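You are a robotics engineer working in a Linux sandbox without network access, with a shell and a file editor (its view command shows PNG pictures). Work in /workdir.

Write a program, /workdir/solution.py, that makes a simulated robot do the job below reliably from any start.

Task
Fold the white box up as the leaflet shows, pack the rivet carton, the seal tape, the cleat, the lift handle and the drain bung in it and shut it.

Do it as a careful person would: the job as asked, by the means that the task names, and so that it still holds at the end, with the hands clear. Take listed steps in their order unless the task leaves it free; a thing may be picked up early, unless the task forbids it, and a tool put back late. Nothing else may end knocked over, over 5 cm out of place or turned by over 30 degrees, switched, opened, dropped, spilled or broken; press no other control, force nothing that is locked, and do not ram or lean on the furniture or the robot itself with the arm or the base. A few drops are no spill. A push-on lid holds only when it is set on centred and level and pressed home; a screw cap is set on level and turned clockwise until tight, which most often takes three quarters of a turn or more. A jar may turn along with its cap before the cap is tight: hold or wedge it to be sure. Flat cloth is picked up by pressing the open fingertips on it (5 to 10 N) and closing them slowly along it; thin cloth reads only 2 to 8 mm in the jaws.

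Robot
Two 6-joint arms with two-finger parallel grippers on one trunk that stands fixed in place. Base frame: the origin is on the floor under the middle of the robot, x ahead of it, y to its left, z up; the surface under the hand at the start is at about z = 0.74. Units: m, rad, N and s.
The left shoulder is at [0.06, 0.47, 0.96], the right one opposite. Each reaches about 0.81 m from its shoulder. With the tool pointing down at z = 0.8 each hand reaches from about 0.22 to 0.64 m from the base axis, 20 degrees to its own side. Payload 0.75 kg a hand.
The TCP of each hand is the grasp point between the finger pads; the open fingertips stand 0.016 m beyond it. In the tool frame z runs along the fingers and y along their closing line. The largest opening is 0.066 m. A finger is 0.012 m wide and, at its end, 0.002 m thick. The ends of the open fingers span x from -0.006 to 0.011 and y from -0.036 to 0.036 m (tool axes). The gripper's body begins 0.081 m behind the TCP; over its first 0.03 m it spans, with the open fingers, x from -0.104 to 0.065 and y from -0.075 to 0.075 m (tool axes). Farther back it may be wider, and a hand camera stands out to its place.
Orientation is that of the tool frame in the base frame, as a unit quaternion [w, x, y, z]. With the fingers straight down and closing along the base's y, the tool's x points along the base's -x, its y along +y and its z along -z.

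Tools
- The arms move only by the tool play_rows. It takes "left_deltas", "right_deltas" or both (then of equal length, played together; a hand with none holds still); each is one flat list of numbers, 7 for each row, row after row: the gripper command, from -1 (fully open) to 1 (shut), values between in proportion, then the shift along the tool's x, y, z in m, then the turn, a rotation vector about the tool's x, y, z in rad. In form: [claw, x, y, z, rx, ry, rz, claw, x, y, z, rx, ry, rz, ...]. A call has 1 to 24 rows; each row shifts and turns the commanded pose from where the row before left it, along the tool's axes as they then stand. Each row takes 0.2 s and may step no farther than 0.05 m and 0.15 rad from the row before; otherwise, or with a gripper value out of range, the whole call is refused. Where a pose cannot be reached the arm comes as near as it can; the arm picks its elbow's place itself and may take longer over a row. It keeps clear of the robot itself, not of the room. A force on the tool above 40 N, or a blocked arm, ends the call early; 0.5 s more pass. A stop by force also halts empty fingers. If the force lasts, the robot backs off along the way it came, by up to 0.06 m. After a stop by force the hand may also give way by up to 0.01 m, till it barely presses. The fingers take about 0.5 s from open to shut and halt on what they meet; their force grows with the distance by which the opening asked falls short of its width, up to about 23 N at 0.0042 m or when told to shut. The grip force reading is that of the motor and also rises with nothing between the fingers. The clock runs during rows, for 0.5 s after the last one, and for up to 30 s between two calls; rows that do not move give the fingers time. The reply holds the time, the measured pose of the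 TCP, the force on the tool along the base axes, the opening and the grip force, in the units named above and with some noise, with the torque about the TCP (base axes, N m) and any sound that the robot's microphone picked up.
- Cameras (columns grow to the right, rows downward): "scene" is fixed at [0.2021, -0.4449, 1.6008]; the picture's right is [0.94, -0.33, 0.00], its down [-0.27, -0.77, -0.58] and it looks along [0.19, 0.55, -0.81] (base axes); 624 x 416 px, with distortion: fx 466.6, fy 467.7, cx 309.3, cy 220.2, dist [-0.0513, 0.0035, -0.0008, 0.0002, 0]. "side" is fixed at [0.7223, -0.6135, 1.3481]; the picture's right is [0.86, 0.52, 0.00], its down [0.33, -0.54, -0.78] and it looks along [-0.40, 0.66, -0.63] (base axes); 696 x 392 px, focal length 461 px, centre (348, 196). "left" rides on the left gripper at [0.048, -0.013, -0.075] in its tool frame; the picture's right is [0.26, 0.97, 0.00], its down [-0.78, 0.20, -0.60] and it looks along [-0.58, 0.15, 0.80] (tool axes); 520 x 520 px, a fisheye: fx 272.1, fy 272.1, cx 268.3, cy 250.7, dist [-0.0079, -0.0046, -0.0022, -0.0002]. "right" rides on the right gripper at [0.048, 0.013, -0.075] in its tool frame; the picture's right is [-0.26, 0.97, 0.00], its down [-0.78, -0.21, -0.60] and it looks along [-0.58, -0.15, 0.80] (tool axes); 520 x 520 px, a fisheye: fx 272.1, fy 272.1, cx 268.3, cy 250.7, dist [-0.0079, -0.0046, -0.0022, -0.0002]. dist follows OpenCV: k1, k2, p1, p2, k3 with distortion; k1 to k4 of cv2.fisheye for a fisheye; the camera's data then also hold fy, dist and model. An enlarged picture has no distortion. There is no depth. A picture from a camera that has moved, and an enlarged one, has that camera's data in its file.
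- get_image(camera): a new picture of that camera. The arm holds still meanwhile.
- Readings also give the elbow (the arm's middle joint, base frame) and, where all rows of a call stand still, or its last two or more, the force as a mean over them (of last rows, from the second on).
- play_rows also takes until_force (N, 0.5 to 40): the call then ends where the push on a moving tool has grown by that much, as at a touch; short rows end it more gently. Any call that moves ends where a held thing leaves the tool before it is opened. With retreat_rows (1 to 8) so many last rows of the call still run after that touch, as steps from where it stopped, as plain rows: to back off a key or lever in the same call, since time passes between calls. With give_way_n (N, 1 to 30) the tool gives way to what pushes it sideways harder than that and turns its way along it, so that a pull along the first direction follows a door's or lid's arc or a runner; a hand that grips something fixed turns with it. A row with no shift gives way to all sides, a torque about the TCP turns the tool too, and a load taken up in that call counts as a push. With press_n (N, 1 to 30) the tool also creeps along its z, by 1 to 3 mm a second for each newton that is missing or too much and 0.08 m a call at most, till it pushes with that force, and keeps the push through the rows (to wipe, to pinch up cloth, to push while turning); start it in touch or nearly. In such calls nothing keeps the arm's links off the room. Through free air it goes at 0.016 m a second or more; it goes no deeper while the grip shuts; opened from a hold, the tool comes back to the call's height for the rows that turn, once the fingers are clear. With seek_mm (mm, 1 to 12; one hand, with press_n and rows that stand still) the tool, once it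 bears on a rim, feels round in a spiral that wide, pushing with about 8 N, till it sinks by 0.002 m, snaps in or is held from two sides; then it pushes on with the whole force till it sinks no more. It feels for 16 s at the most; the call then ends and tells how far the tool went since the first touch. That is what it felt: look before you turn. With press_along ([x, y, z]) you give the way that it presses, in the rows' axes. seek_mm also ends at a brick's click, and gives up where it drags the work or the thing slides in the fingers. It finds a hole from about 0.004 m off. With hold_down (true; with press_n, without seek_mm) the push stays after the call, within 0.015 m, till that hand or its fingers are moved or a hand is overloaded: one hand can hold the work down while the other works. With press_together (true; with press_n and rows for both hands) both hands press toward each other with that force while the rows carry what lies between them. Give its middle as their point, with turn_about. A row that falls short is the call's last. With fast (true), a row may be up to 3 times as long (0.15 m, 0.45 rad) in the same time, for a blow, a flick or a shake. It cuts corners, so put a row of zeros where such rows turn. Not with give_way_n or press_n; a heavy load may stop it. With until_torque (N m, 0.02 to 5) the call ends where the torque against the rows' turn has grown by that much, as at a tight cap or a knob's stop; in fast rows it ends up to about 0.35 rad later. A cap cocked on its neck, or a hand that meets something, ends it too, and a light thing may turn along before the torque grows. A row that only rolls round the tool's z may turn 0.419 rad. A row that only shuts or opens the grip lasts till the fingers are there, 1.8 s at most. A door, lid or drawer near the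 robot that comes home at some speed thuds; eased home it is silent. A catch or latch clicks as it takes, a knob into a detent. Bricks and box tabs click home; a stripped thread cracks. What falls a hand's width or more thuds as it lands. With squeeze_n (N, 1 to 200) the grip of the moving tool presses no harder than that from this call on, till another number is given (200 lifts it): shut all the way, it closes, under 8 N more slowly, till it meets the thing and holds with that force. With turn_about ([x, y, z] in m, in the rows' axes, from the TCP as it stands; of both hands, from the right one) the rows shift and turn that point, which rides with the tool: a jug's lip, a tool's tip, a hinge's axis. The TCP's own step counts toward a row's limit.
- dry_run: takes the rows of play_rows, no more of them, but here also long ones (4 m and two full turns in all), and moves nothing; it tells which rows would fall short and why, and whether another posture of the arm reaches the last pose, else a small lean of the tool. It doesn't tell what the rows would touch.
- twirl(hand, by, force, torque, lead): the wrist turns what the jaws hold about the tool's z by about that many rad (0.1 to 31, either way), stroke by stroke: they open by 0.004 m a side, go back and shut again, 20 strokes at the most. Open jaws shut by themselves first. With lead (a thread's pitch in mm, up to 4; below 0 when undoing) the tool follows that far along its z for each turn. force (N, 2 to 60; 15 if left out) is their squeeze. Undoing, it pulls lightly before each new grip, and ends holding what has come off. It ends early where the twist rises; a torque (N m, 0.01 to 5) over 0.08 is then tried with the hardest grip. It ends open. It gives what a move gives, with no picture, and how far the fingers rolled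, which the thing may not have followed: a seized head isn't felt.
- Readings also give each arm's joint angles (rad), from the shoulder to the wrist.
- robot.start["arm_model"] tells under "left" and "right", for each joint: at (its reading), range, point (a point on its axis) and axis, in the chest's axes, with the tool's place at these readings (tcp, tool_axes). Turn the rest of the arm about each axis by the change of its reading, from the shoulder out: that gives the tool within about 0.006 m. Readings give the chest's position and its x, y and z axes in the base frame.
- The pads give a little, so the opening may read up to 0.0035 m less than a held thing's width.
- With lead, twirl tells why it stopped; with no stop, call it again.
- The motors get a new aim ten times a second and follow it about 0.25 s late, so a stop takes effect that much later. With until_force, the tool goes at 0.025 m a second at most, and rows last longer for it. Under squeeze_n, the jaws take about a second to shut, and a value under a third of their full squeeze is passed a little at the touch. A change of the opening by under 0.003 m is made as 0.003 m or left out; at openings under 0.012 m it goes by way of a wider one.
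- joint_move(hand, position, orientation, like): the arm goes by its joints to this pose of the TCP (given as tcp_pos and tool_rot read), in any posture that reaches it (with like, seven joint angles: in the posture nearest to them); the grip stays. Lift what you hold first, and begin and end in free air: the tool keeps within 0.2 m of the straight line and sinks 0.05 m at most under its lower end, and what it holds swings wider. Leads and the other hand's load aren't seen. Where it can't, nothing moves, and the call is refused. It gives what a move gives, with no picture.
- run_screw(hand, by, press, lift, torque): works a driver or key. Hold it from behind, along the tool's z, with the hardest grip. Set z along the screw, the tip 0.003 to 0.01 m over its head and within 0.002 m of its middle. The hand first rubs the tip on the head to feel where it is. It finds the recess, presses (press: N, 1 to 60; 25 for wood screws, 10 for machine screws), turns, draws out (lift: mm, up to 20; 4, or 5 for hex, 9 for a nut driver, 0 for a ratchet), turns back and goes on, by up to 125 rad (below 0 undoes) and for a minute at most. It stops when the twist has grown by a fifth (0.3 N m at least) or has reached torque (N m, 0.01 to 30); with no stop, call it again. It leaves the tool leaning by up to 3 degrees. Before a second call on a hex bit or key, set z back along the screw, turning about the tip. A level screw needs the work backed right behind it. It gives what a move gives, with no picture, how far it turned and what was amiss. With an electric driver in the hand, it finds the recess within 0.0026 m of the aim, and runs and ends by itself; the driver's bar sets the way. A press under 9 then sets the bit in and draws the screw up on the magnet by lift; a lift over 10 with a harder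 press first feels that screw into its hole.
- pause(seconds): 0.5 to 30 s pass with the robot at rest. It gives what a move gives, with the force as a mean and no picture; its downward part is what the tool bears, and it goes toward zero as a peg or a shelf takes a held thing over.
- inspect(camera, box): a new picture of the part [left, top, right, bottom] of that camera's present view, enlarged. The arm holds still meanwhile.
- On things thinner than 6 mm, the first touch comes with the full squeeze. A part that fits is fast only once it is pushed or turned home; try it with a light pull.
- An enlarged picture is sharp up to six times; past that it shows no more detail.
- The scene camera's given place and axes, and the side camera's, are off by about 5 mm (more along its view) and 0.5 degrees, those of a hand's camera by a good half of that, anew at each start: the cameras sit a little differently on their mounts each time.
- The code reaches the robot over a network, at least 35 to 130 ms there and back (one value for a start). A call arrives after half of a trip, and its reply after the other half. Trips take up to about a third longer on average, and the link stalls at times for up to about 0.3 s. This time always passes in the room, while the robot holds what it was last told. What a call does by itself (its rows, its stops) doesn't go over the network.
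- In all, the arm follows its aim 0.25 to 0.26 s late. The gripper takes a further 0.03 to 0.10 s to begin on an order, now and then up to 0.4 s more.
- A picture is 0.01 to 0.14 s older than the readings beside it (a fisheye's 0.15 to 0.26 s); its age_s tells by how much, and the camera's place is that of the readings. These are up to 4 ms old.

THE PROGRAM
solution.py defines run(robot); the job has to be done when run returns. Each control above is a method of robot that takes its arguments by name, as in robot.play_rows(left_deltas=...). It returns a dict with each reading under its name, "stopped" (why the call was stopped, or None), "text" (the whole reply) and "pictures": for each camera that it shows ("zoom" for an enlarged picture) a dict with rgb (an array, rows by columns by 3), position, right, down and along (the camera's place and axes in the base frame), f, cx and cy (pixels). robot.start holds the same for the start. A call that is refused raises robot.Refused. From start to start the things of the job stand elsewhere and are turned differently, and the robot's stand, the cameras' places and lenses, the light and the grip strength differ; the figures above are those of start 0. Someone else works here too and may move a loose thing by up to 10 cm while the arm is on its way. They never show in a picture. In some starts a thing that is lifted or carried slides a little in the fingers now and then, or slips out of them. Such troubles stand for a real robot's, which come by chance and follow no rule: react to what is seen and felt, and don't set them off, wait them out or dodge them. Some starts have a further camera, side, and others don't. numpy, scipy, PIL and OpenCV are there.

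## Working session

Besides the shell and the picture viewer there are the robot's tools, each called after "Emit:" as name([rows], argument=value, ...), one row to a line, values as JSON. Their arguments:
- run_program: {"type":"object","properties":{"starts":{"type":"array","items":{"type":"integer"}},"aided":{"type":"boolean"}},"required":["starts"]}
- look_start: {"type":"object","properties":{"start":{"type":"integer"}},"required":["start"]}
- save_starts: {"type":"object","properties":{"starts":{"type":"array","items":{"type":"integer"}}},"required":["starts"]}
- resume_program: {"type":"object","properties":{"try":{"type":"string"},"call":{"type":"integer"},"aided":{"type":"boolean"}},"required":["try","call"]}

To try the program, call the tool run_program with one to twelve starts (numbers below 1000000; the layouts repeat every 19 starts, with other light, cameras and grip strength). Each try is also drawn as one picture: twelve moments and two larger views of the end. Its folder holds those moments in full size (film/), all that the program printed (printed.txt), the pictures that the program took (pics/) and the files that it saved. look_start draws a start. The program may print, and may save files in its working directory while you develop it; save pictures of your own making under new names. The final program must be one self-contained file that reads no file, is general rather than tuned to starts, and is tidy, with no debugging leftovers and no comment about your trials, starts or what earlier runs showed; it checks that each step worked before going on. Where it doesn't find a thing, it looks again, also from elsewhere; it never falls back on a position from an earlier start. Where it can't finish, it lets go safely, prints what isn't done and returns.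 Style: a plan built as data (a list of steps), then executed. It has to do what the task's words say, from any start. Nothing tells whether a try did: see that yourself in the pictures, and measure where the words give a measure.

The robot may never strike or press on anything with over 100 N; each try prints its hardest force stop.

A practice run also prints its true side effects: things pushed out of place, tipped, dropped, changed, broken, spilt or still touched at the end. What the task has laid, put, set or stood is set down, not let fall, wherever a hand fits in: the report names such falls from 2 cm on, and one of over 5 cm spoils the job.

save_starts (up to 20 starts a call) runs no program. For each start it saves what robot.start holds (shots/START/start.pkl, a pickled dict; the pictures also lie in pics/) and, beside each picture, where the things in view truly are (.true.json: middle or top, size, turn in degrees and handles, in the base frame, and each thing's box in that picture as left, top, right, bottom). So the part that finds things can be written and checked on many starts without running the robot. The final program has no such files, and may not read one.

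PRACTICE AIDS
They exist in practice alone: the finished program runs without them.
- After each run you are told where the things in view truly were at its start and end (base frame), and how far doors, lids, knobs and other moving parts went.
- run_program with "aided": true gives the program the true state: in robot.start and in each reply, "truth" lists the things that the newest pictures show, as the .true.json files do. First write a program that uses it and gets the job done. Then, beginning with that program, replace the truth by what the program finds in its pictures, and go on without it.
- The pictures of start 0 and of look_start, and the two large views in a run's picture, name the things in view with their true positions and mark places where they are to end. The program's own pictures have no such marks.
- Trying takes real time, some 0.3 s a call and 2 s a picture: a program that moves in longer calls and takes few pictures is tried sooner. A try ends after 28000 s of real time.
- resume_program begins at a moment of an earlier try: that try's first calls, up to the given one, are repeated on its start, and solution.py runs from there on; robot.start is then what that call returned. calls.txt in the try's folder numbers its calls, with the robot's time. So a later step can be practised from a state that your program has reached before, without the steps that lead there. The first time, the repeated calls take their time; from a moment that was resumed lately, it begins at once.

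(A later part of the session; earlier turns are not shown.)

View /workdir/pics/a.png

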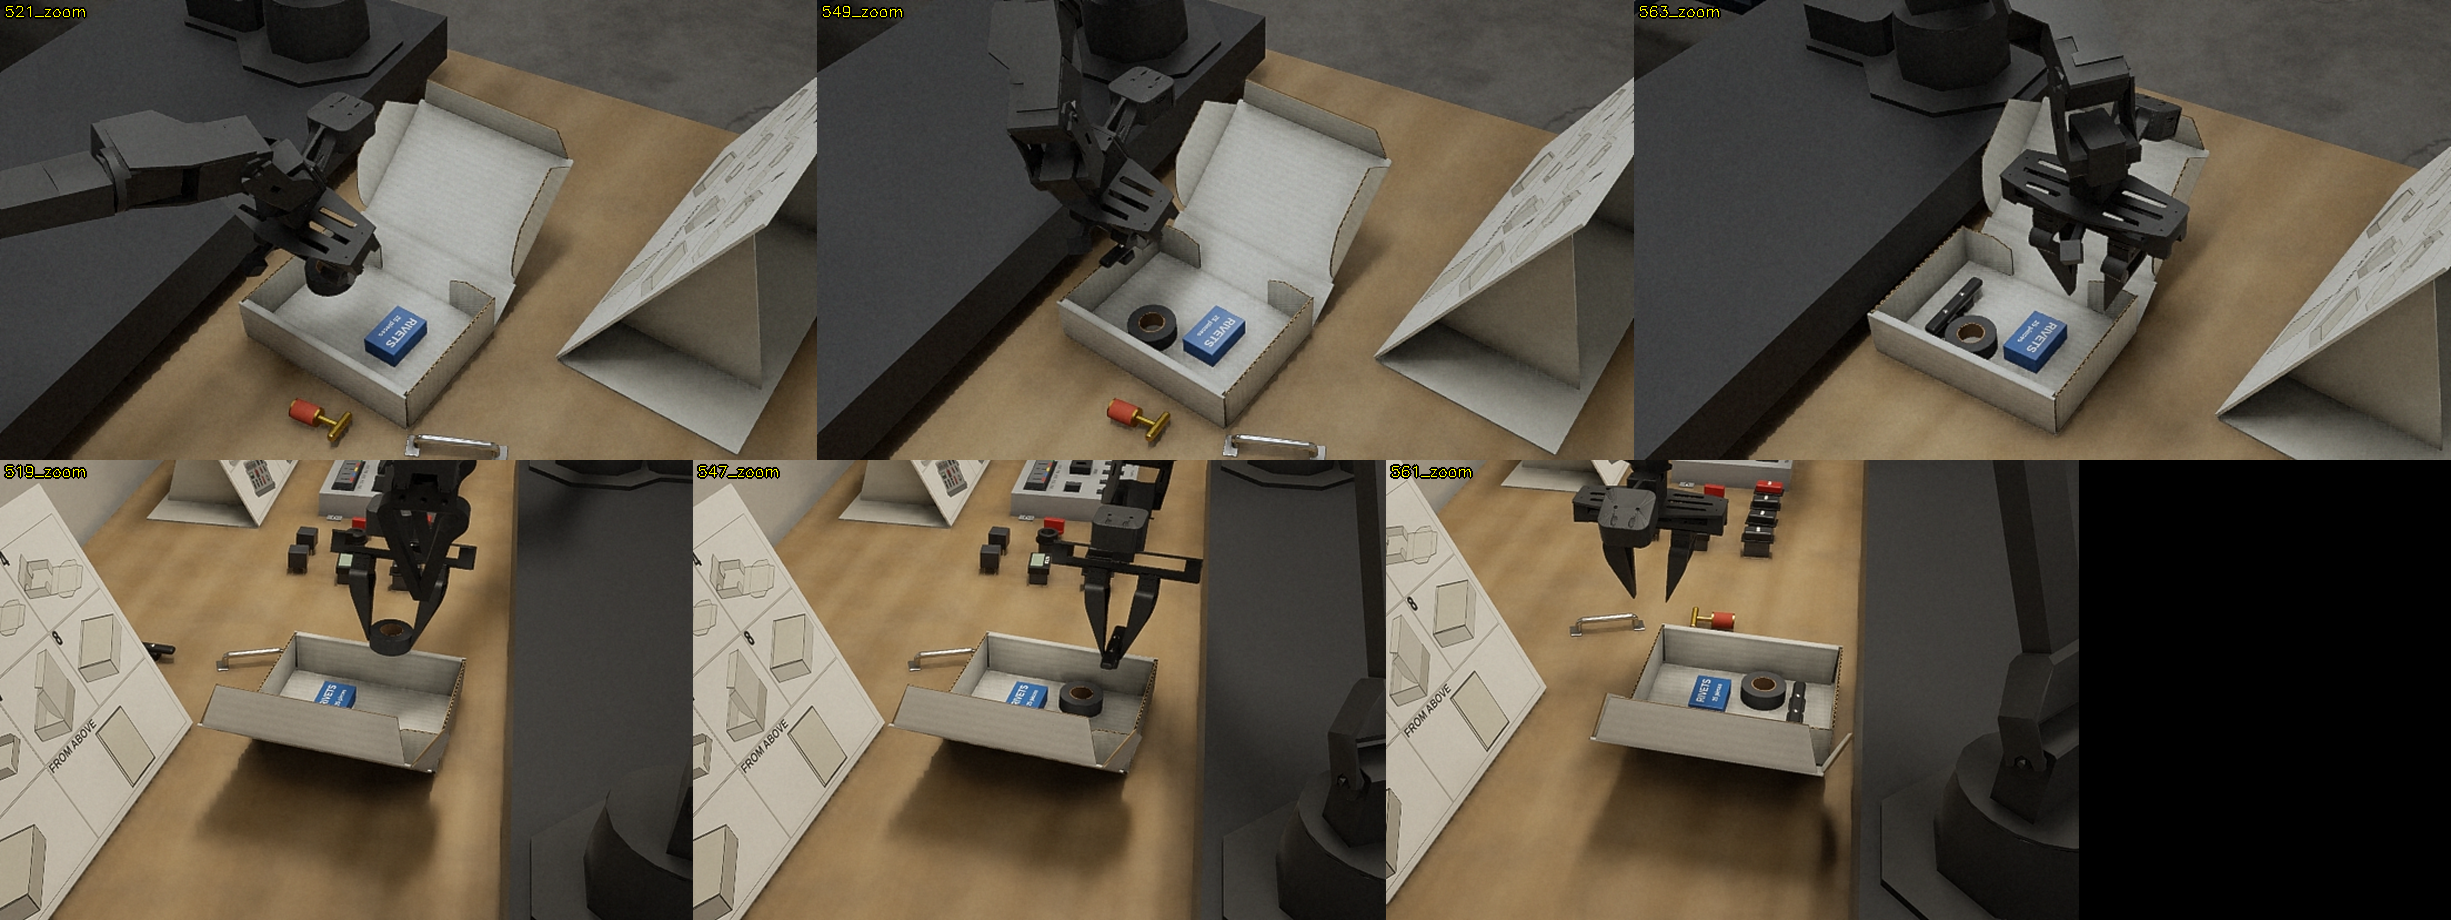

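```bash
cd /workdir && cat dev/rig.py
```

```text
# ---------------------------------------------------------------- moving the soft arms
TIP = pose([0.003, 0.0, 0.016], np.eye(3))
FRICTION = np.array([0.005, 0.0125, 0.007, 0.0015, 0.001, 0.0045])
COMPLIANCE = 1 / np.array([250.0, 265.0, 227.0, 40.0, 40.0, 20.0])
OPEN = 0.066


def sag(hand, q):
    """How far the arm's own weight pulls each joint from its aim."""
    t, p, a = chain(hand, q)
    upper, fore, along, across = (np.cross(v, -UP) @ a.T for v in (p[2] - p[1], p[3] - p[2], t[:3, 2], t[:3, 0]))
    outer = fore + 0.06 * along
    return np.array([0, 42.6 * upper[1] + 38.1 * outer[1], 26.6 * outer[2], 11.6 * along[3] - 2.1 * across[3],
                     8.8 * along[4] - 0.9 * across[4], 0]) / 1000


def aim(z, y=None, x=None):
    """Tool axes with the fingers along z and the closing line (or the camera's side) towards y (or x)."""
    z = unit(z)
    x = unit(np.cross(y, z)) if x is None else unit(x - z * (z @ x))
    return np.column_stack([x, np.cross(z, x), z])


class Goal:
    """Where the fingertips are to be, how far open, and with what force they push on the work."""

    def __init__(self, p, r, gap=None, push=(0, 0, 0)):
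        self.p, self.r, self.gap, self.push = np.array(p, float), np.array(r), gap, np.array(push, float)

    def but(self, by=(0, 0, 0), **new):
        return Goal(**{"p": self.p + by, "r": self.r, "gap": self.gap, "push": self.push, **new})

    def towards(self, other, s):
        return Goal(self.p + s * (other.p - self.p), self.r @ rotm(s * rotv(self.r.T @ other.r)),
                    self.gap + s * (other.gap - self.gap), self.push + s * (other.push - self.push))


class Trouble(Exception):
    """A step did not work."""


def require(condition, otherwise):
    if not condition:
        raise Trouble(otherwise)


class Rig:
    """The robot with its calibration: takes true fingertip goals, gives true poses and pictures."""

    def __init__(self, robot):
        self.robot, self.reply = robot, robot.start
        self.cal, self.ground = Calibration(robot.start), Ground()
        self.lenses = {name: Camera(pic) for name, pic in robot.start["pictures"].items()}
        self.aims, self.goal, self.slide = {}, {}, {}
        self.clicks, self.lost_at = 0, None
        self.trim = {h: np.zeros(3) for h in HANDS}
        for h in HANDS:
            q = self.joints(h)
            self.aims[h], self.goal[h], self.slide[h] = fk(h, q - sag(h, q)), self.here(h), np.zeros(6)
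            if np.linalg.norm(rotv(DOWN @ self.aims[h][:3, :3])) < 0.03:
                self.aims[h][:3, :3] = DOWN

    def joints(self, hand):
        return ik(hand, read_pose(self.reply, hand))

    def tip(self, hand):
        return self.cal.tool(hand, self.joints(hand)) @ TIP

    def gap(self, hand):
        return self.reply[hand + "_grip_width"]

    def here(self, hand):
        t = self.tip(hand)
        return Goal(t[:3, 3], t[:3, :3], self.goal[hand].gap if hand in self.goal else self.gap(hand))

    def miss(self, hand):
        return self.goal[hand].p - self.tip(hand)[:3, 3]

    def joints_for(self, hand, goal):
        return self.cal.joints(hand, pose(goal.p, goal.r) @ inv(TIP))

    def rooms(self, **goals):
        arms = {h: (self.joints_for(h, g), OPEN if g.gap is None else g.gap) for h, g in goals.items()}
        out = rooms(self.ground, arms)
        for h, goal in goals.items():
            if out[h + " joints"] < -0.015:
                out[h + " joints"] -= np.linalg.norm((self.cal.tool(h, arms[h][0]) @ TIP)[:3, 3] - goal.p)
        return out

    def room(self, **paths):
        """The least spare room while the hands go through these goals together."""
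        paths = {h: p if isinstance(p, list) else [p] for h, p in paths.items()}
        for h, path in paths.items():
            if np.abs(np.diff([self.joints_for(h, g) for g in path], axis=0)).max(initial=0) > 3:
                return -0.05
        return min(min(self.rooms(**{h: p[min(k, len(p) - 1)] for h, p in paths.items()}).values())
                   for k in range(max(map(len, paths.values()))))

    def row(self, hand, goal, last_q):
        """One row towards a goal, allowing for the joints' sag, friction and give."""
        q = self.joints_for(hand, goal.but(self.trim[hand]))
        self.slide[hand] = np.clip(self.slide[hand] + (q - last_q) / 0.003, -1, 1)
        load = COMPLIANCE * (goal.push @ jacobian(hand, q)[:3])
        step = inv(self.aims[hand]) @ fk(hand, q - sag(hand, q) + FRICTION * self.slide[hand] + load)
        shift, turn = step[:3, 3], rotv(step[:3, :3])
        shift, turn = shift / max(1, np.linalg.norm(shift) / 0.049), turn / max(1, np.linalg.norm(turn) / 0.149)
        self.aims[hand] = self.aims[hand] @ pose(shift, rotm(turn))
        return [float(np.clip(1 - 2 * goal.gap / OPEN, -1, 1)), *shift.tolist(), *turn.tolist()], q

    def move(self, speed=0.1, rest=0, trims=None, squeeze=200, **paths):
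        """Lead the hands through their goals together."""
        todo = self.stations({h: p if isinstance(p, list) else [p] for h, p in paths.items()}, speed)
        todo += todo[-1:] * rest
        q = {h: self.joints_for(h, self.goal[h].but(self.trim[h])) for h in paths}
        for h in paths:
            angles = np.array([q[h]] + [self.joints_for(h, station[h]) for station in todo])
            if np.abs(np.diff(angles, axis=0)).max() > 2:
                raise Trouble(f"the {h} wrist cannot turn that far")
        self.guard(todo)
        self.trim.update(trims or {})
        while todo:
            rows, done = {h + "_deltas": [] for h in paths}, min(len(todo), 24)
            for station, h in itertools.product(todo[:done], paths):
                row, q[h] = self.row(h, station[h], q[h])
                rows[h + "_deltas"] += row
            self.reply = self.robot.play_rows(squeeze_n=squeeze, **rows)
            self.clicks += self.reply["text"].count("click")
            stop = self.reply["stopped"] or "out of reach" in self.reply["text"] and "a hand could not reach"
            if stop:
                self.aims = {h: fk(h, self.joints(h) - sag(h, self.joints(h))) for h in HANDS}
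                self.goal.update({h: self.here(h) for h in paths})
                if "left the tool" not in stop:
                    raise Trouble(stop)
                self.lost_at = self.goal[next(iter(paths))].p
                done = int(re.search(r"row (\d+)|$", stop).group(1) or done)
            self.goal.update(todo[done - 1])
            todo = todo[done:]

    def past_deck(self, hand, goal):
        """The goal, moved ahead as far as it takes to clear the robot's deck."""
        return goal.but([max(-self.rooms(**{hand: goal})[hand + " deck"], 0), 0, 0])

    def way(self, hand, a, b):
        """Goals from a to b along which the joints turn evenly, and the height changes evenly."""
        qa, qb = self.joints_for(hand, a), self.joints_for(hand, b)
        n = 1 + int(max(np.linalg.norm(b.p - a.p) / 0.033, np.linalg.norm((qb - qa)[3:]) / 0.12))
        tips = [self.cal.tool(hand, qa + (qb - qa) * k / n) @ TIP for k in range(1, n)]
        return [Goal([*t[:2, 3], z], t[:3, :3], b.gap) for t, z in zip(tips, np.linspace(a.p[2], b.p[2], n + 1)[1:])] + [b]

    def detour(self, hand, a, b):
        """The way for a hand with a load, bowed towards the robot till both clear what stands on the table."""
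        way, load = self.way(hand, a, b), np.array([[*rz(k * np.pi / 6) @ [0.06, 0, -0.015], 0] for k in range(12)])

        def bowed(by):
            return [self.past_deck(hand, g.but([-by * np.sin(np.pi * k / len(way)), 0, 0])) for k, g in enumerate(way[:-1], 1)]

        def cost(by):
            return 0.02 * by - sum(min(0, self.room(**{hand: g}), self.ground.room(load + [*g.p, 0])) for g in bowed(by))

        return bowed(min(np.linspace(0, 0.5, 8) * np.linalg.norm(b.p - a.p), key=cost)) + [b]

    def travel(self, hand, goal, clear, below=0.0, squeeze=200):
        """Go up, over what is in the way (the balls clear, by below more) and down to a goal in free air."""
        start, other = self.goal[hand].but(push=(0, 0, 0)), OTHER[hand]
        best = (-1, None)
        for height in TABLE + below + np.array([0.05, 0.09, 0.13, 0.18, 0.24]):
            a, b = (self.past_deck(hand, g.but(UP * max(height - g.p[2], 0))) for g in (start, goal))
            way = self.way(hand, a, b)
            room = min(self.room(**{hand: way[::2], other: self.goal[other]}), min(
                min(apart(body(hand, self.joints_for(hand, g), OPEN), clear) - 0.025, g.p[2] - TABLE - 0.03) - below
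                for g in way[::2]))
            if room > best[0] + 0.002:
                best = room, [a] + way + [goal]
            if room > 0.004:
                break
        self.move(speed=0.2, rest=1, squeeze=squeeze, **{hand: best[1]})
        self.learn_trim(hand)

    def settle(self, hand, within=0.001, axes=(1, 1, 1), tries=4, squeeze=200):
        """Trim the aim till the free fingertips are at their goal."""
        for _ in range(tries):
            miss = self.miss(hand) * axes
            if np.linalg.norm(miss) < within:
                return
            self.move(trims={hand: np.clip(self.trim[hand] + 0.7 * miss, -0.02, 0.02)}, squeeze=squeeze,
                      **{hand: self.goal[hand]})

    def learn_trim(self, hand):
        self.trim[hand] = self.trim[hand] + 0.4 * self.miss(hand)

    def learn_fingers(self, hand):
        """The fingertips rest on a surface of known height: that tells how long the fingers truly are."""
        if self.reply[hand + "_ft_force"][2] > 5:
            self.cal.fingers[hand][2, 3] += np.clip(self.miss(hand)[2], -0.004, 0.002) / self.goal[hand].r[2, 2]

    def creep(self, hand, goals):
        """Go through goals in a row, trimming the aim at each, while the joints keep sliding one way."""
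        for k, goal in enumerate(goals):
            self.move(speed=0.03, trims={hand: self.trim[hand] + 0.5 * (k > 0) * self.miss(hand)}, **{hand: goal})

    def look(self, name, at=None, radius=None):
        """A calibrated picture, enlarged to a ball round a point if one is given."""
        q, lens = self.joints(name) if name in HANDS else None, self.lenses[name]
        t = self.cal.camera(name, q, lens.t)
        if at is None:
            pic = self.robot.get_image(camera=name)["pictures"][name]
        else:
            size = np.array(lens.rgb.shape[1::-1])
            u = np.clip(lens.lens((at - t[:3, 3]) @ t[:3, :3]), 10, size - 10)
            k = lens.f[0] * radius / np.linalg.norm(at - t[:3, 3])
            part = np.r_[np.maximum(u - k, 0), np.minimum(u + k, size)]
            pic = self.robot.inspect(camera=name, box=[int(v) for v in part])["pictures"]["zoom"]
        return self.place(View(pic, name, q))

    def place(self, view):
        view.t, view.mount = self.cal.camera(view.name, view.q, self.lenses[view.name].t), self.cal.mount.get(view.name)
        return view

    def roomiest(self, options, enough=0.005):
        """The first of the options (paths by hand) that has room enough, else the one with most."""
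        best = (-1, None)
        for paths in options:
            best = max(best, (self.room(**paths), paths), key=first)
            if best[0] > enough:
                break
        return best[1]

    def wait(self, seconds):
        for _ in range(int(np.ceil(seconds / 30))):
            self.reply = self.robot.pause(seconds=max(float(seconds / np.ceil(seconds / 30)), 0.5))

    def stations(self, paths, speed):
        """The hands' goals row by row; a hand whose list is shorter waits at its last."""
        out = [{h: self.goal[h] for h in paths}]
        for k in range(max(map(len, paths.values()))):
            ends = {h: path[min(k, len(path) - 1)] for h, path in paths.items()}
            legs = {h: (out[-1][h], g.but(gap=out[-1][h].gap if g.gap is None else g.gap)) for h, g in ends.items()}
            n = int(np.ceil(max(max(np.linalg.norm(b.p - a.p) / (0.2 * speed), np.linalg.norm(b.push - a.push) / 6,
                                    np.linalg.norm(rotv(a.r.T @ b.r)) / 0.13, 1) for a, b in legs.values())))
            out += [{h: a.towards(b, j / n) for h, (a, b) in legs.items()} for j in range(1, n + 1)]
        return out[1:]

    def guard(self, stations):
        """Refuse a move that would lead into the table, the deck or the other arm."""
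        now = self.rooms(**self.goal)
        for station in stations[::-2]:
            for kind, room in self.rooms(**self.goal | station).items():
                if room < min(TOUCHING.get(kind.split()[-1], -1), now[kind] - 0.002):
                    raise Trouble(f"no room ({kind})")
```

```bash
cd /workdir && cat dev/body.py dev/packing.py; grep -n "" runs/144_start427/calls.txt | sed -n '495,520p' | cut -d: -f2 | tr '\n' ';'
```

```text
# ---------------------------------------------------------------- room for the arms
DECK_FRONT, DECK_BOTTOM, DECK_TOP = 0.18, 0.77, 0.833


def along_edges(corners, pairs, step):
    return np.vstack([np.linspace(corners[i], corners[k], 2 + int(np.linalg.norm(corners[i] - corners[k]) / step))
                      for i, k in pairs])


def frustum(a, b):
    """Points on the edges between two level rectangles, each x, x, y, y, z in mm."""
    corners = np.array([(r[i], r[k], r[4]) for r in (a, b) for i, k in ((0, 2), (1, 2), (1, 3), (0, 3))]) / 1000
    pairs = [(k + n, (k + 1) % 4 + n) for k in range(4) for n in (0, 4)] + [(k, k + 4) for k in range(4)]
    return np.unique(along_edges(corners, pairs, 0.022), axis=0)


FINGER = np.vstack([frustum((-3, 9, 0, 2.5, 16), (-24, 22, 2, 26, -45)),
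                    frustum((-26, 26, 0, 27, -55), (-26, 26, 0, 27, -76))])
HOUSING = np.vstack([frustum((-22, 22, -75, 75, -81), (-22, 22, -75, 75, -101)),
                     frustum((-104, -45, -22, 22, -96), (-122, -45, -22, 22, -150)),
                     frustum((42, 66, -23, -3, -72), (42, 66, -23, -3, -93))])


def body(hand, q, gap):
    """Balls (x, y, z, radius) that outline an arm and its hand, the fingers first."""
    t, joints, _ = chain(hand, q)
    finger = FINGER + [0, gap / 2, 0]
    points = np.vstack([finger, finger * [1, -1, 1], HOUSING * [1, SIDE[hand], 1]]) @ t[:3, :3].T + t[:3, 3]
    links = along_edges([joints[0], joints[2], joints[3], t[:3, 3] - 0.125 * t[:3, 2]], [(0, 1), (1, 2), (2, 3)], 0.035)
    return np.vstack([np.c_[points, np.zeros(len(points))], np.c_[links, np.full(len(links), 0.036)]])


def apart(a, b):
    return (cdist(a[:, :3], b[:, :3]) - a[:, 3:] - b[:, 3]).min()


def off_deck(balls):
    d = np.column_stack([balls[:, 0] - DECK_FRONT, np.maximum(DECK_BOTTOM - balls[:, 2], balls[:, 2] - DECK_TOP)])
    return (np.linalg.norm(np.maximum(d, 0), axis=1) + np.minimum(d.max(1), 0) - balls[:, 3]).min()


def off_pedestal(hand, balls):
    """The spare room between a hand and the pedestal under its own shoulder."""
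    p = balls[balls[:, 3] == 0]
    return (np.linalg.norm(p[:, :2] - shoulder(hand)[:2], axis=1) - np.interp(p[:, 2], [0.9, 0.92], [0.102, 0.092])).min()


def joint_room(q):
    """How far (scaled to m) the joints are from their ends, from a stretched elbow and from a straight wrist."""
    return 0.06 * min((q - LIMITS[:, 0]).min() - 0.08, (LIMITS[:, 1] - q).min() - 0.08, q[2] - 0.55, q[4] - 0.2)


def box_balls(box, step=0.03):
    """Points along the panels' rims and over the floor."""
    ts = box.frames()[0]
    flat = [along_edges(np.c_[poly, np.zeros(len(poly))], [(k - 1, k) for k in range(len(poly))], step) for poly in OUTLINES]
    flat[0] = table_grid((0, 0), 0.1, 0.2 / round(0.2 / step), 0).reshape(-1, 3) * [1, 0.75, 0]
    points = np.vstack([p @ t[:3, :3].T + t[:3, 3] for p, t in zip(flat, ts)])
    return np.c_[points, np.zeros(len(points))]


class Ground:
    """How high things stand on the table, cell by cell."""
    CENTRE, HALF, CELL = np.array([0.45, 0.05]), 0.7, 0.005

    def __init__(self):
        self.fixed = np.zeros(self.grid.shape[:2], np.float32)
        self.height, self.free = self.fixed, self.fixed + 1

    @property
    def grid(self):
        return table_grid(self.CENTRE, self.HALF, self.CELL, TABLE)

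    def under(self, thing, margin):
        return (np.abs((self.grid - thing.t[:3, 3]) @ thing.t[:3, :3]) < thing.size / 2 + margin).all(-1)

    def survey(self, overhead, box, things):
        """Note what else stands on the table. What is wide counts as rising away from the robot, like a leaflet's stand;
        what is small gets a margin, as its top may overhang its foot."""
        grid = self.grid
        flat = ((grid - box.t[:3, 3]) @ box.t[:3, :2]).reshape(-1, 2)
        blank = np.any([in_polygon(flat, poly) for poly in OUTLINES], 0).reshape(grid.shape[:2])
        free = (overhead.share("wood", grid, 1.0) > 0.45) | ndimage.binary_dilation(blank, iterations=4)
        x, y = grid[0, :, 0], grid[:, 0, 1]
        off_table = np.cumsum((y > box.t[1, 3]) & (free[:, (x > 0.26) & (x < 0.44)].mean(1) < 0.6)) > 0
        free |= ndimage.binary_dilation(off_table, iterations=3)[:, None] | (x < 0.25)
        for thing in things:
            free |= self.under(thing, 0.01)
        wide = ndimage.binary_opening(~free, np.ones((13, 13)))
        small = ndimage.binary_dilation(ndimage.binary_opening(~free & ~wide, np.ones((3, 3))), iterations=2)
        self.fixed = np.where(wide, np.minimum(1.4 * self.CELL * np.cumsum(wide, 1), 0.27), 0.038 * small).astype(np.float32)
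        self.mark(things)

    def mark(self, things):
        height = np.max([self.fixed] + [np.float32(thing.size[2]) * self.under(thing, 0) for thing in things], 0)
        outside, nearest = ndimage.distance_transform_edt(height == 0, return_indices=True)
        self.free = np.float32(self.CELL * np.where(height == 0, outside - 0.5, 0.5 - ndimage.distance_transform_edt(height)))
        self.height = height[tuple(nearest)]

    def room(self, balls):
        cells = (balls[:, :2] - self.CENTRE + self.HALF) / self.CELL
        beside, above = sample(self.free, cells, 1.0), balls[:, 2] - TABLE - sample(self.height, cells)
        return (np.maximum(beside, 0.6 * above) - balls[:, 3]).min()


TOUCHING = {"arm": -0.014, "deck": -0.010, "table": -0.002}


def rooms(ground, arms):
    """The spare room (m) of each kind for arms given as joints and opening."""
    balls = {h: body(h, *arms[h]) for h in arms}
    out = {"the other arm": apart(*balls.values()) - 0.016} if len(arms) > 1 else {}
    for h, b in balls.items():
        out.update({h + " joints": joint_room(arms[h][0]), h + " deck": min(off_deck(b) - 0.012, off_pedestal(h, b)),
                    h + " table": b[2 * len(FINGER):, 2].min() - TABLE, h + " things": ground.room(b) - 0.003})
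    return out


def tray_room(box, tool, gap, balls):
    """The spare room between an arm (its tool's pose and its balls) and the tray into which it reaches."""
    t, rest = inv(box.t) @ tool, balls[2 * len(FINGER):]
    tips, roots = (np.array([(x, s * (gap * 500 + y), z) for x in xs for s in (-1, 1)]) / 1000 @ t[:3, :3].T + t[:3, 3]
                   for xs, y, z in (((-3, 9), 2.5, 16), ((-24, 22), 26, -45)))
    p = np.vstack([tips, tips + (roots - tips) * (0.052 - tips[:, 2:]) / (roots - tips)[:, 2:]])
    return min(0.1 - np.abs(p[:, 0]).max(), 0.07 - np.abs(p[:, 1] - 0.002).max(),
               off_block(rest, box.t, [0, 0, 0], [0.107, 0.082, 0.056]),
               off_block(rest, box.frames()[0][INDEX["lid"]], [0, 0.195, 0], [0.1, 0.1, 0.045]))


def off_block(balls, t, middle, half):
    beyond = np.abs((balls[:, :3] - t[:3, 3]) @ t[:3, :3] - middle) - half
    return (np.linalg.norm(np.maximum(beyond, 0), axis=1) + np.minimum(beyond.max(1), 0) - balls[:, 3]).min()


# ---------------------------------------------------------------- planning how a thing gets into the box
class Packer:
    """Finds a hand, a grip and a place to set a thing down: in the box, or first at a handier spot on the table."""

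    def __init__(self, rig, box, thing):
        self.rig, self.box, self.thing, self.balls = rig, box, thing, box_balls(box, 0.015)
        self.ways = [(hand, grip) for grip in thing.grips() for hand in HANDS[::-1]]

    def room(self, hand, grip, t):
        """The spare room of a hand at the thing, if that lay at t, and on its way up from there."""
        rig, goal = self.rig, grasp(self.thing, t, *grip)
        q, above = (rig.joints_for(hand, g) for g in (goal, goal.but(UP * CARRY)))
        room = min(joint_room(q), joint_room(above))
        if room < -0.004 or np.abs(above - q).max() > 3:
            return room - 1
        if in_tray(self.box, t):
            gap = goal.gap - 0.01
            return min(rig.room(**{hand: goal}), tray_room(self.box, rig.cal.tool(hand, q), gap, body(hand, q, gap)))
        return min(room, rig.room(**{hand: goal}), apart(body(hand, q, goal.gap), self.balls) - 0.012)

    def takes(self, ways, t):
        """These ways to take the thing at t with their room, the best first."""
        return sorted(((min(self.room(*way, t), 0.003), way) for way in ways), key=first, reverse=True)

    def spots(self):
        """Free places on the table, the nearest first."""
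        spots = table_grid((0.45, -0.05), 0.2, 0.025, TABLE).reshape(-1, 3)
        for p in sorted(spots, key=lambda p: np.linalg.norm(p - self.thing.t[:3, 3])):
            ball = np.array([[*p, self.thing.size[0] / 2 + 0.012]])
            if p[0] > 0.29 and min(self.rig.ground.room(ball), apart(ball, self.balls)) > 0 and not in_tray(self.box, pose(p, DOWN)):
                yield from (pose(p, rz(yaw)) for yaw in np.radians(np.arange(0, 360, 30)))

    def to_spot(self, takes, fits):
        """One of the best takes and the nearest spot that fits, if there are such."""
        takes = [way for room, way in takes if room > max(takes[0][0] - 0.002, -0.02)]
        for t in self.spots() if takes else ():
            way = next(((hand, grip) for hand, grip in takes if self.room(hand, grip[:2], t) > 0), None)
            if way and fits(t):
                return *way, t
        return None

    def aside(self, place):
        """A move out of the way of the box at another place."""
        move = self.to_spot(self.takes(self.ways, self.thing.t), lambda t: off_box(place, self.thing, t) > 0.04)
        require(move, f"no hand can move the {self.thing.name} aside")
        return move

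    def plan(self):
        """A move into the box, or else one that makes that easier."""
        thing = self.thing
        puts = {(hand, grip): max(((self.room(hand, grip, t), t) for t in slots(self.box, thing, grip[0])), key=first)
                for hand, grip in self.ways if grip[2] == 0 and thing.width(grip[0]) == thing.grip[2]}
        most = max(map(first, puts.values()))
        require(most > -0.004, f"no hand can set the {thing.name} into the box")
        roomy, possible = ([way for way in puts if puts[way][0] > least] for least in (min(most - 0.001, 0), -0.004))
        direct, tight, takes = (self.takes(ways, thing.t) for ways in (roomy, possible, self.ways))
        if direct[0][0] < min(takes[0][0] - 0.004, 0):
            move = self.to_spot(takes[:6], lambda t: any(self.room(*onward, t) > 0.005 for onward in roomy))
            if move:
                return move
        for room, way in (direct[0], tight[0]):
            if room > -0.02:
                return *way, puts[way][1]
        require(takes[0][0] < 0, f"no hand that can take the {thing.name} can pass it on")
        return self.fetch()

    def fetch(self):
        """A grip on the near end of a far thing, and a place to draw it to."""
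        thing, options = self.thing, []
        for (hand, (turn, tilt, _)), skew, share in itertools.product(self.ways, (-28, -14, 0, 14, 28), (0.05, 0.3, 0.5)):
            if abs(tilt) >= 32 and (not skew or thing.width(turn) < 0.04):
                grip = turn, tilt, skew, share * min(thing.width(turn + 90), 0.04 if thing.round else 0.06)
                goal = grasp(thing, thing.t, *grip)
                room, roll = self.rig.rooms(**{hand: goal}), abs(self.rig.joints_for(hand, goal)[5])
                room = min(room[hand + " joints"] + 0.008, room[hand + " table"] + 0.003, room[hand + " deck"],
                           0.2 * room[hand + " things"] + 0.007, 0.06 * (2.9 - roll), 0.006)
                options.append((room - 0.002 * share - 0.00003 * abs(skew), hand, grip))
        room, hand, grip = max(options)
        require(room > -0.002, f"no hand can get at the {thing.name}")
        ends = [thing.t[:3, 3] - 0.06 * level(bearing(hand, thing.t[:3, 3]) + aside) for aside in (0, -20, 20, -40, 40)]
        end = max(ends, key=lambda p: min(self.rig.ground.room(np.array([[*p, thing.size[0] / 2]])), 0))
        return hand, grip, pose(end, thing.t[:3, :3])
495 883.9 s play_rows;496 888.7 s play_rows;497 888.8 s inspect;498 888.9 s get_image;499 889.0 s inspect;500 890.3 s play_rows;501 892.7 s play_rows;502 895.1 s play_rows;503 897.6 s play_rows;504 899.0 s play_rows;505 899.7 s play_rows;506 900.5 s play_rows;507 901.9 s play_rows;508 903.7 s play_rows;509 906.3 s play_rows;510 906.4 s inspect;511 906.5 s get_image;512 906.5 s inspect;513 912.5 s play_rows;514 916.3 s play_rows;515 916.3 s get_image;516 922.3 s play_rows;517 924.2 s play_rows;518 924.3 s get_image;519 926.0 s play_rows;520 926.7 s play_rows;
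```

```bash
cd /workdir && cat dev/mk.py; ls dev; wc -l dev/*.py | tail -30
```

```text
import sys,base64,glob
exp=sys.argv[1]; st=''
if len(sys.argv)>2: st=base64.b64encode(open(sorted(glob.glob(f'runs/{sys.argv[2]}*/snap_{sys.argv[3]}.pkl'))[0],'rb').read()).decode()
parts=open('dev/parts.txt').read().split()
src=''.join(open(f'dev/{n}.py').read() for n in parts+['devtools',exp])+f'\nSTATE = "{st}"\n'
compile(src,'s','exec'); open('solution.py','w').write(src)
all.py
base.py
body.py
body0.py
cal0.py
devtools.py
dry.py
dryall.sh
e1.py
e10.py
e11.py
e12.py
e13.py
e14.py
e15.py
e15_works.py
e16.py
e2.py
e3.py
e4.py
e5.py
e6.py
e7.py
e8.py
e9.py
ed.py
evs.py
evsight.py
evt.py
evw.py
f.sh
final.py
fing0.py
fing1.py
flatfit.py
geo0.py
inside.py
job.py
job_old.py
kin0.py
load.py
midsnap.py
mk.py
mont.py
moved.py
moves.py
o.sh
off.py
p.sh
packing.py
parts.txt
pinchpics.py
poses.py
q0.py
rect0.py
rewatch.py
rig.py
sag0.py
sag1.py
sag2.py
sag3.py
simple.py
t.sh
t_top.py
t_vis.py
tail.py
things.py
tips.py
tscan.py
vision.py
vt.py
world.py
x1.py
x2.py
x3.py
x4.py
x5.py
x6.py
x7.py
x8.py
    84 dev/packing.py
     5 dev/pinchpics.py
    11 dev/poses.py
    10 dev/q0.py
    21 dev/rect0.py
     9 dev/rewatch.py
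   251 dev/rig.py
    12 dev/sag0.py
    32 dev/sag1.py
    16 dev/sag2.py
    13 dev/sag3.py
    35 dev/simple.py
    18 dev/t_top.py
    23 dev/t_vis.py
    31 dev/tail.py
   154 dev/things.py
     8 dev/tips.py
     8 dev/tscan.py
   476 dev/vision.py
    39 dev/vt.py
    18 dev/world.py
    21 dev/x1.py
    12 dev/x2.py
    32 dev/x3.py
    44 dev/x4.py
    17 dev/x5.py
    34 dev/x6.py
    28 dev/x7.py
    11 dev/x8.py
  3981 total
```

```bash
cd /workdir && cat > /tmp/probe.py <<'E'
import pickle
def run(robot):
    s = robot.start
    print({k: s[k] for k in s if k.startswith("left_") and ("tcp" in k or "rot" in k or "joint" in k or "width" in k or "ft_f" in k)})
    r = robot.inspect(camera="side", box=[200, 40, 520, 280])
    r2 = robot.get_image(camera="scene")
    r3 = robot.get_image(camera="side")
    seen = set()
    for x in (r, r2, r3):
        for t in x.get("truth", []):
            n = t.get("name")
            if n not in seen and ("wing" in n or n in ("white box", "white box back wall")):
                seen.add(n); print({k: v for k, v in t.items() if k not in ("box", "size", "handles")})
E
cp /tmp/probe.py solution.py; sed -n 1,200p dev/devtools.py
```

```text
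# ==== development harness (not part of the final program)
import pickle, base64, zlib, time, traceback
np.set_printoptions(precision=1, suppress=True, linewidth=200)
import builtins
_out = open('out.txt', 'w')
def print(*a, **k): builtins.print(*a, **k, file=_out, flush=True)
class Spy:
    def __init__(s, robot): s._r, s.start, s.Refused, s.n, s.log, s.rig = robot, robot.start, robot.Refused, 0, [], None
    def __getattr__(s, name):
        def call(**kw):
            r = getattr(s._r, name)(**kw); s.n += 1
            if name == 'play_rows':
                g = s.rig
                s.log.append(dict(kind='move', n=s.n, hands=[h for h in HANDS if h + '_deltas' in kw], r={k: v for k, v in r.items() if k not in ('pictures', 'truth')},
                    aims={h: g.aims[h].copy() for h in HANDS}, slide=dict(g.slide), trim=dict(g.trim), goal={h: dict(vars(g.goal[h])) for h in HANDS}))
                odd = [l for l in r['text'].split('\n') if not l.startswith(('time', 'left_', 'right_', 'chest', 'left joints', 'right joints', 'stops so far'))]
                if odd or r['stopped']: print('  !! call', s.n, odd, r['stopped'])
            s.truth = r.get('truth')
            return r
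        return call
_look = Rig.look
def look_logged(self, name, at=None, radius=None):
    v = _look(self, name, at, radius)
    v.n = self.robot.n; cv2.imwrite(f'p{v.n:03d}_{name}.jpg', v.rgb[:, :, ::-1], [1, 97])
    self.robot.log.append(dict(kind='pic', n=self.robot.n, name=name, q=v.q, t=v.t.copy(), given=v.given, f=v.f, c=v.c, model=v.model, dist=v.dist, truth=self.robot.truth,
        tips={h: self.tip(h) for h in HANDS}, gaps={h: self.gap(h) for h in HANDS}, box=(JOB.box.t.copy(), JOB.box.angles.copy()) if getattr(JOB, 'box', None) else None))
    return v
Rig.look = look_logged
JOB = None
def truth_line(est=False, loose=()):
    out = []
    for t in JOB.rig.robot.truth or []:
        if t['name'] == 'white box':
            c = np.array(t['centre']); b = JOB.box
            out.insert(0, f"off{((c - b.t[:3, 3]) @ rz(b.yaw) * 1000).round().astype(int)[:2]}{t['yaw'] - np.degrees(b.yaw):.0f}" + (f" tilt {t['tilt']}" if t['tilt'] else ''))
        elif 'now' in t and t['name'][10:] in TRUE_NAME:
            n = TRUE_NAME[t['name'][10:]]; wrong = est and abs(JOB.box[n] - t['now']) > 4
            if abs(t['now'] - LAST.get(n, 0)) > (1.2 if n in LID and LAST.get('lid', 0) > 50 else 3) or wrong or n in loose: out.append(f"{short(n)}={t['now']:.0f}" + (f"({JOB.box[n]:.0f})" if wrong else '')); LAST[n] = t['now']
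    return ' '.join(out[:1] + sorted(out[1:]))
def snap(tag):
    spy = JOB.rig.robot; JOB.rig.robot = None
    for l in JOB.rig.lenses.values(): l.rgb = np.zeros_like(l.rgb)
    def plain(o):
        if isinstance(o, dict): return {k: plain(v) for k, v in o.items()}
        if isinstance(o, (list, tuple)): return type(o)(plain(v) for v in o)
        if isinstance(o, View): return None
        if type(o).__name__ in globals() and hasattr(o, '__dict__'): return {'__cls': type(o).__name__, **plain(vars(o))}
        return o
    open(f'snap_{spy.n}.pkl', 'wb').write(zlib.compress(pickle.dumps((spy.n, plain(JOB))))); JOB.rig.robot = spy
    print(f'== snap {spy.n} {tag} t={JOB.rig.reply["time"]}')
def unplain(o):
    if isinstance(o, dict):
        d = {k: unplain(v) for k, v in o.items()}
        if '__cls' in d:
            x = object.__new__(globals()[d.pop('__cls')]); x.__dict__.update(d); return x
        return d
    if isinstance(o, (list, tuple)): return type(o)(unplain(v) for v in o)
    return o
def run(robot):
    global JOB
    spy = Spy(robot)
    if STATE:
        spy.n, d = pickle.loads(zlib.decompress(base64.b64decode(STATE))); JOB = unplain(d); JOB.rig.robot = spy
        for n, t in JOB.things.items():
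            if not hasattr(t, 'looks'): JOB.things[n] = Thing(*next(a for a in THINGS if a[0] == n)); JOB.things[n].t = t.t
    else: JOB = Job(spy)
    spy.rig = JOB.rig
    try: experiment(JOB)
    except Exception: print(*[l for l in traceback.format_exc().split("\n") if "~~" not in l and "^^" not in l][-8:], sep="\n")
    pickle.dump(spy.log, open('log.pkl', 'wb')); snap('end')
def show(tag, *hands):
    rig = JOB.rig
    print(rig.robot.n, tag, *[f"| {h[0]} {JOB.local(h)} e{(rig.tip(h)[:3,3]-rig.goal[h].p)@rz(JOB.box.yaw)*1000} F{np.array(rig.reply.get(h+'_mean force',rig.reply[h+'_ft_force']))@rz(JOB.box.yaw)} g{rig.gap(h)*1000:.1f}" for h in hands or HANDS])
def peek(u=0, v=0, r=0.2, cams=('scene',), w=20):
    for c in cams: JOB.rig.look(c, JOB.box.t[:3, 3] + rz(JOB.box.yaw) @ [u, v, w] / 1000, r) if r else JOB.rig.look(c)
    print('    pic', JOB.rig.robot.n, truth_line())
def true_angle(name):
    for t in JOB.rig.robot.truth or []:
        if t['name'] == 'white box ' + name: return t['now']
    return -1
TRUE_NAME = {'front wall': 'front', 'wall top': 'top', 'inner wall': 'inner', 'back wall': 'back', 'lid': 'lid', 'lid flap': 'flap'}
for a_, b_ in (('left', 'near'), ('right', 'far')):
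    TRUE_NAME.update({a_ + ' side': b_, a_ + ' front ear': b_ + ' front ear', a_ + ' back ear': b_ + ' back ear', a_ + ' lid wing': b_ + ' wing'})
def short(n): return ''.join(w[0] for w in n.split()) if ' ' in n else n
LAST = {}
_move = Rig.move
def move_checked(self, speed=0.1, rest=0, trims=None, squeeze=200, **paths):
    P = {h: paths.get(h, self.goal[h]) for h in HANDS}; P = {h: p if isinstance(p, list) else [p] for h, p in P.items()}; worst = (0,)
    for k in range(max(map(len, P.values()))):
        for n, v in self.rooms(**{h: p[min(k, len(p) - 1)] for h, p in P.items()}).items():
            if n.split()[0] in paths or n.startswith('the'): worst = min(worst, (round(v * 1000), n, k))
    if worst[0] < 0: print('  ?? call', self.robot.n + 1, worst, where())
    return _move(self, speed, rest, trims, squeeze, **paths)
Rig.move = move_checked

def where(): return '>'.join(f.name for f in traceback.extract_stack() if hasattr(Job, f.name))

def why(**paths):
    paths = {h: p if isinstance(p, list) else [p] for h, p in paths.items()}
    return '%d %s@%d' % min((round(v * 1000), n, k) for k in range(max(map(len, paths.values()))) for n, v in JOB.rig.rooms(**{h: p[min(k, len(p) - 1)] for h, p in paths.items()}).items())

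def compare(box, views, matched, sought, loose):
    T = [t for e in JOB.rig.robot.log[-len(views):] for t in e.get('truth') or []]
    JOB.rig.robot.truth = list({t['name']: t for t in T}.values()); old, JOB.box = JOB.box, box
    JOB.rig.robot.log[-1]['watch'] = (len(views), loose)
    print('    seen', JOB.rig.robot.n, f'{matched.sum()}/{sought.sum()}', *[f'{short(n)}~{JOB.box[n]:.0f}' for n in loose or ()], truth_line(True, loose or ())); JOB.box = old


def note_thing(thing, score, t):
    T = [x for e in JOB.rig.robot.log for x in e.get('truth') or [] if x['name'] == thing.name][-1:]
    print('    thing', JOB.rig.robot.n, thing.name, f'{score:.2f}', *[f"off{((x['centre'][:2] - t[:2, 3]) * 1000).round().astype(int)}{(x['yaw'] - np.degrees(np.arctan2(t[1, 0], t[0, 0])) + 90) % 180 - 90:.0f} tilt {x['tilt']}" for x in T])


def note_place(stay, best, paths):
    print('    place', round(stay * 1000), '>', round(best[0] * 1000), (best[1] * [1000, 1000, 57.3]).round(), [why(**p) for p in paths(JOB.box.put(*best[1]))])
```

Emit:
resume_program(try="144_start427", call=501, aided=true)

```text
start 427: the program ran to its end; ended at 893 s after 3 calls; force stops 0; side effects: kit cleat is still touched; picture: runs/145_start427/film.png
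truly, at the start (base frame, m): white box middle [0.275, 0.279, 0.741], turned -27.0 degrees; rivet carton middle [0.364, -0.12, 0.75], turned 20.0 degrees; white box inside top [0.276, 0.28, 0.743], turned -27.0 degrees; seal tape middle [0.525, -0.033, 0.749], turned 166.0 degrees; cleat middle [0.623, 0.074, 0.749], turned -3.0 degrees; lift handle middle [0.476, 0.068, 0.75], turned 15.0 degrees; drain bung middle [0.353, 0.027, 0.75], turned 4.0 degrees; white box right back ear middle [0.433, 0.312, 0.741], turned to 0.0 degrees (shut 90.0, open 0.0); leaflet middle [0.635, 0.401, 0.873], turned -97.0 degrees; white box right lid wing middle [0.469, 0.405, 0.741], turned to 0.0 degrees (shut 90.0, open 0.0); white box right side middle [0.388, 0.222, 0.741], turned to 0.0 degrees (shut 90.0, open 0.0); white box back wall middle [0.321, 0.369, 0.741], turned to -0.0 degrees (shut 90.0, open 0.0); white box lid middle [0.364, 0.455, 0.741], turned to 0.0 degrees (shut 90.0, open 0.0); lamp rocker middle [0.32, -0.18, 0.759], turned -87.0 degrees; white box right front ear middle [0.342, 0.13, 0.741], turned to -0.0 degrees (shut 90.0, open 0.0); white box lid flap middle [0.405, 0.537, 0.741], turned to 0.0 degrees (shut 90.0, open 0.0)
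truly, at the end (base frame, m): white box middle [0.336, 0.148, 0.741], turned -6.0 degrees; rivet carton middle [0.367, 0.147, 0.753], turned -96.0 degrees; white box inside top [0.336, 0.15, 0.743], turned -6.0 degrees; seal tape middle [0.306, 0.125, 0.752], turned -164.0 degrees; cleat middle [0.273, 0.155, 0.752], turned 84.0 degrees; lift handle middle [0.482, 0.062, 0.75], turned 21.0 degrees; drain bung middle [0.353, 0.027, 0.75], turned 4.0 degrees; white box left side middle [0.235, 0.159, 0.766], turned to 89.3 degrees (shut 90.0, open 0.0); white box left back ear middle [0.27, 0.231, 0.766], turned to 86.5 degrees (shut 90.0, open 0.0); white box inner wall middle [0.329, 0.079, 0.767], turned to 89.7 degrees (shut 90.0, open 0.0); white box front wall middle [0.328, 0.072, 0.766], turned to 89.4 degrees (shut 90.0, open 0.0); white box wall top middle [0.328, 0.075, 0.791], turned to 89.4 degrees (shut 90.0, open 0.0); white box back wall middle [0.346, 0.244, 0.757], turned to 38.8 degrees (shut 90.0, open 0.0); white box right back ear middle [0.418, 0.215, 0.766], turned to 86.0 degrees (shut 90.0, open 0.0); white box right front ear middle [0.4, 0.068, 0.766], turned to 89.6 degrees (shut 90.0, open 0.0); white box right side middle [0.437, 0.137, 0.766], turned to 90.0 degrees (shut 90.0, open 0.0)
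truly, parts that move: white box right back ear turns from 90 (shut) to 0 (open) degrees: 0 at the start, -30.4 to 153.5 on the way, 86 at the end; white box right lid wing turns from 90 (shut) to 0 (open) degrees: 0 at the start, 0 to 166 on the way, 94.2 at the end; white box right side turns from 90 (shut) to 0 (open) degrees: 0 at the start, 0 to 149.1 on the way, 90 at the end; white box back wall turns from 90 (shut) to 0 (open) degrees: -0 at the start, -1.5 to 90.5 on the way, 38.8 at the end; white box lid turns from 90 (shut) to 0 (open) degrees: 0 at the start, -6.5 to 12.1 on the way, -0.1 at the end; white box right front ear turns from 90 (shut) to 0 (open) degrees: -0 at the start, -30 to 151.2 on the way, 89.6 at the end; white box lid flap turns from 90 (shut) to 0 (open) degrees: 0 at the start, -14.5 to 118.2 on the way, 66.1 at the end; white box left back ear turns from 90 (shut) to 0 (open) degrees: 0 at the start, -24.8 to 155.1 on the way, 86.5 at the end
{'left_tcp_pos': [0.2762, 0.1562, 0.7652], 'left_tool_rot': [0.181, -0.654, 0.722, 0.133], 'left_ft_force': [-1.4, 2.8, 6.5], 'left_ft_torque': [0.07, 0.15, -0.05], 'left_grip_width': 0.0171, 'left_joint angles': [1.11, 0.675, 0.0, 1.681, -0.298, 1.168, 2.751]}
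{'name': 'white box', 'centre': [0.336, 0.148, 0.741], 'yaw': -6.0, 'tilt': 0, 'foot_top_z': [0.74, 0.743]}
{'name': 'white box back wall', 'centre': [0.346, 0.244, 0.757], 'moves': 'turns', 'axis': [0.99, -0.11, 0.0], 'pivot': [0.344, 0.224, 0.741], 'now': 38.8, 'shut_open': [90.0, 0.0]}
```

```bash
cd /workdir && ls runs/145_start427/pics runs/145_start427/film; python3 dev/mont.py 2 620 $(ls runs/145_start427/pics/*_zoom.png | tail -1) $(ls runs/145_start427/pics/*_scene.png | tail -1)
```

```text
runs/145_start427/film:
00_0s.png
01_39s.png
02_70s.png
03_123s.png
04_157s.png
05_225s.png
06_281s.png
07_396s.png
08_498s.png
09_694s.png
10_811s.png
11_893s.png

runs/145_start427/pics:
553_zoom.json
553_zoom.png
554_scene.json
554_scene.png
555_side.json
555_side.png
```

View /workdir/pics/a.png

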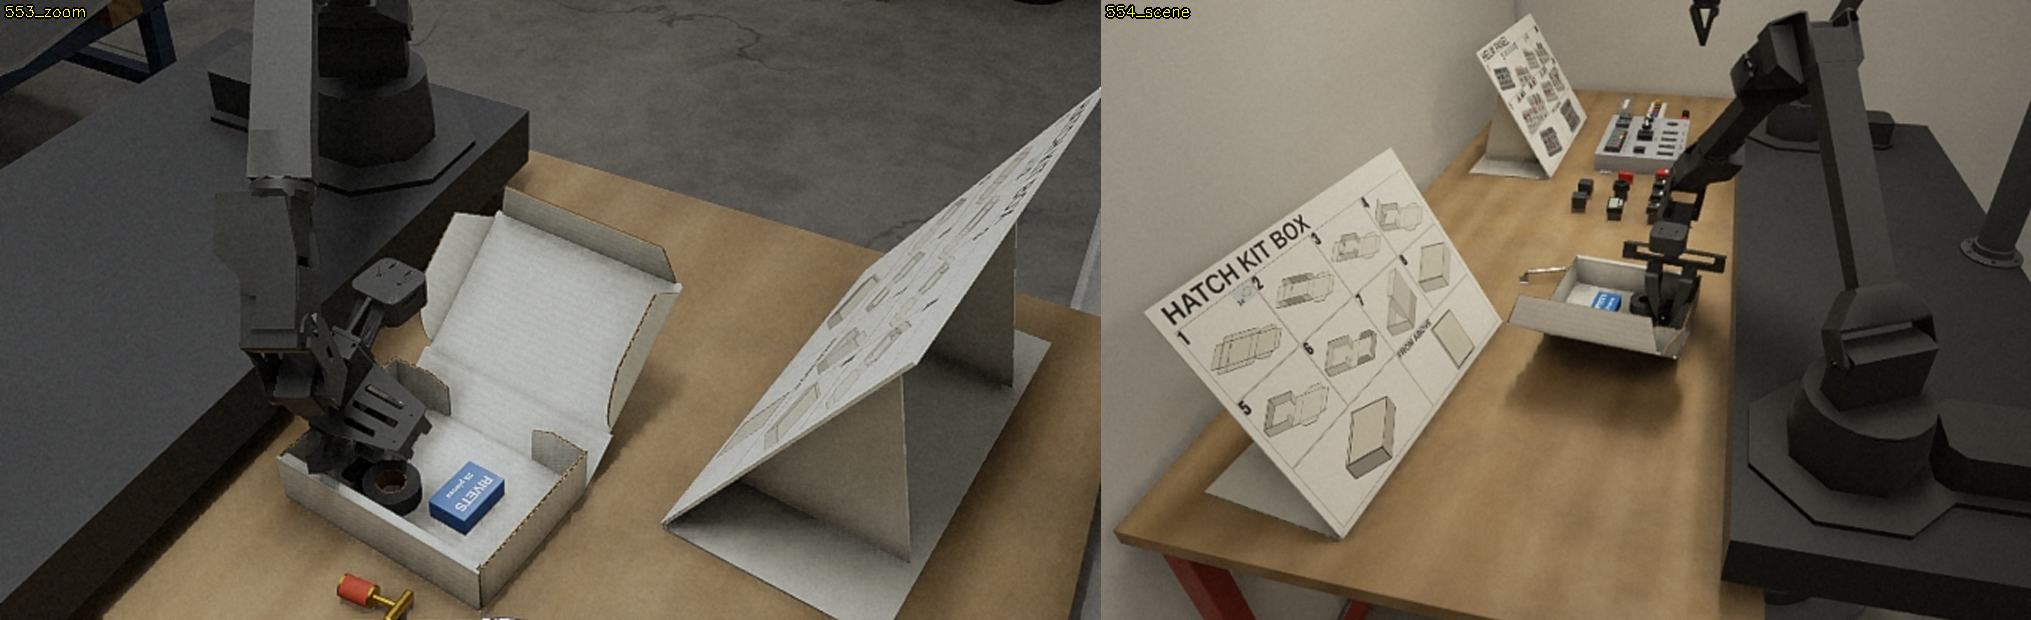

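```bash
cd /workdir && P=runs/144_start427/pics; python3 dev/mont.py 3 480 $P/440_zoom.png $P/446_zoom.png $P/445_left.png $P/455_zoom.png $P/459_zoom.png $P/454_left.png $P/470_zoom.png $P/468_zoom.png $P/458_left.png; sed -n '/^def locate/,/^def splayed/p' dev/vision.py
```

```text
def locate(box, views, shift, loose):
    """Fit the box to pictures; it may be off by shift (m), and the creases in loose anywhere in their ranges."""
    firm = np.flatnonzero(~CARRIED[EDGE_PANEL][:, [INDEX[name] for name in loose]].any(1))
    seek_place(box, views, shift, min(7 * shift, 0.6), firm)
    if shift > 0.04:
        seek_place(box, views, 0.02, 0.14, firm)
    settled = list(box.locked)
    if "lid" in loose:
        seek_lid(box, views)
        settled += ["back", "lid"]
    for name, (low, high) in loose.items():
        if name not in settled:
            seek_crease(box, views, name, low, high)
    creases = np.radians([0] + [0 if name in settled else 5 if name in loose else 2 for name in NAMES[1:]])
    refine(box, views, (7, 5, 4, 3, 2, 2), [0.004, 0.004, 0, 0, 0, 0.025], creases, [0.0005] * 3 + [0.002] * 3)
    return sum(v.matched.astype(int) for v in views), sum(v.sought.astype(int) for v in views)
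```

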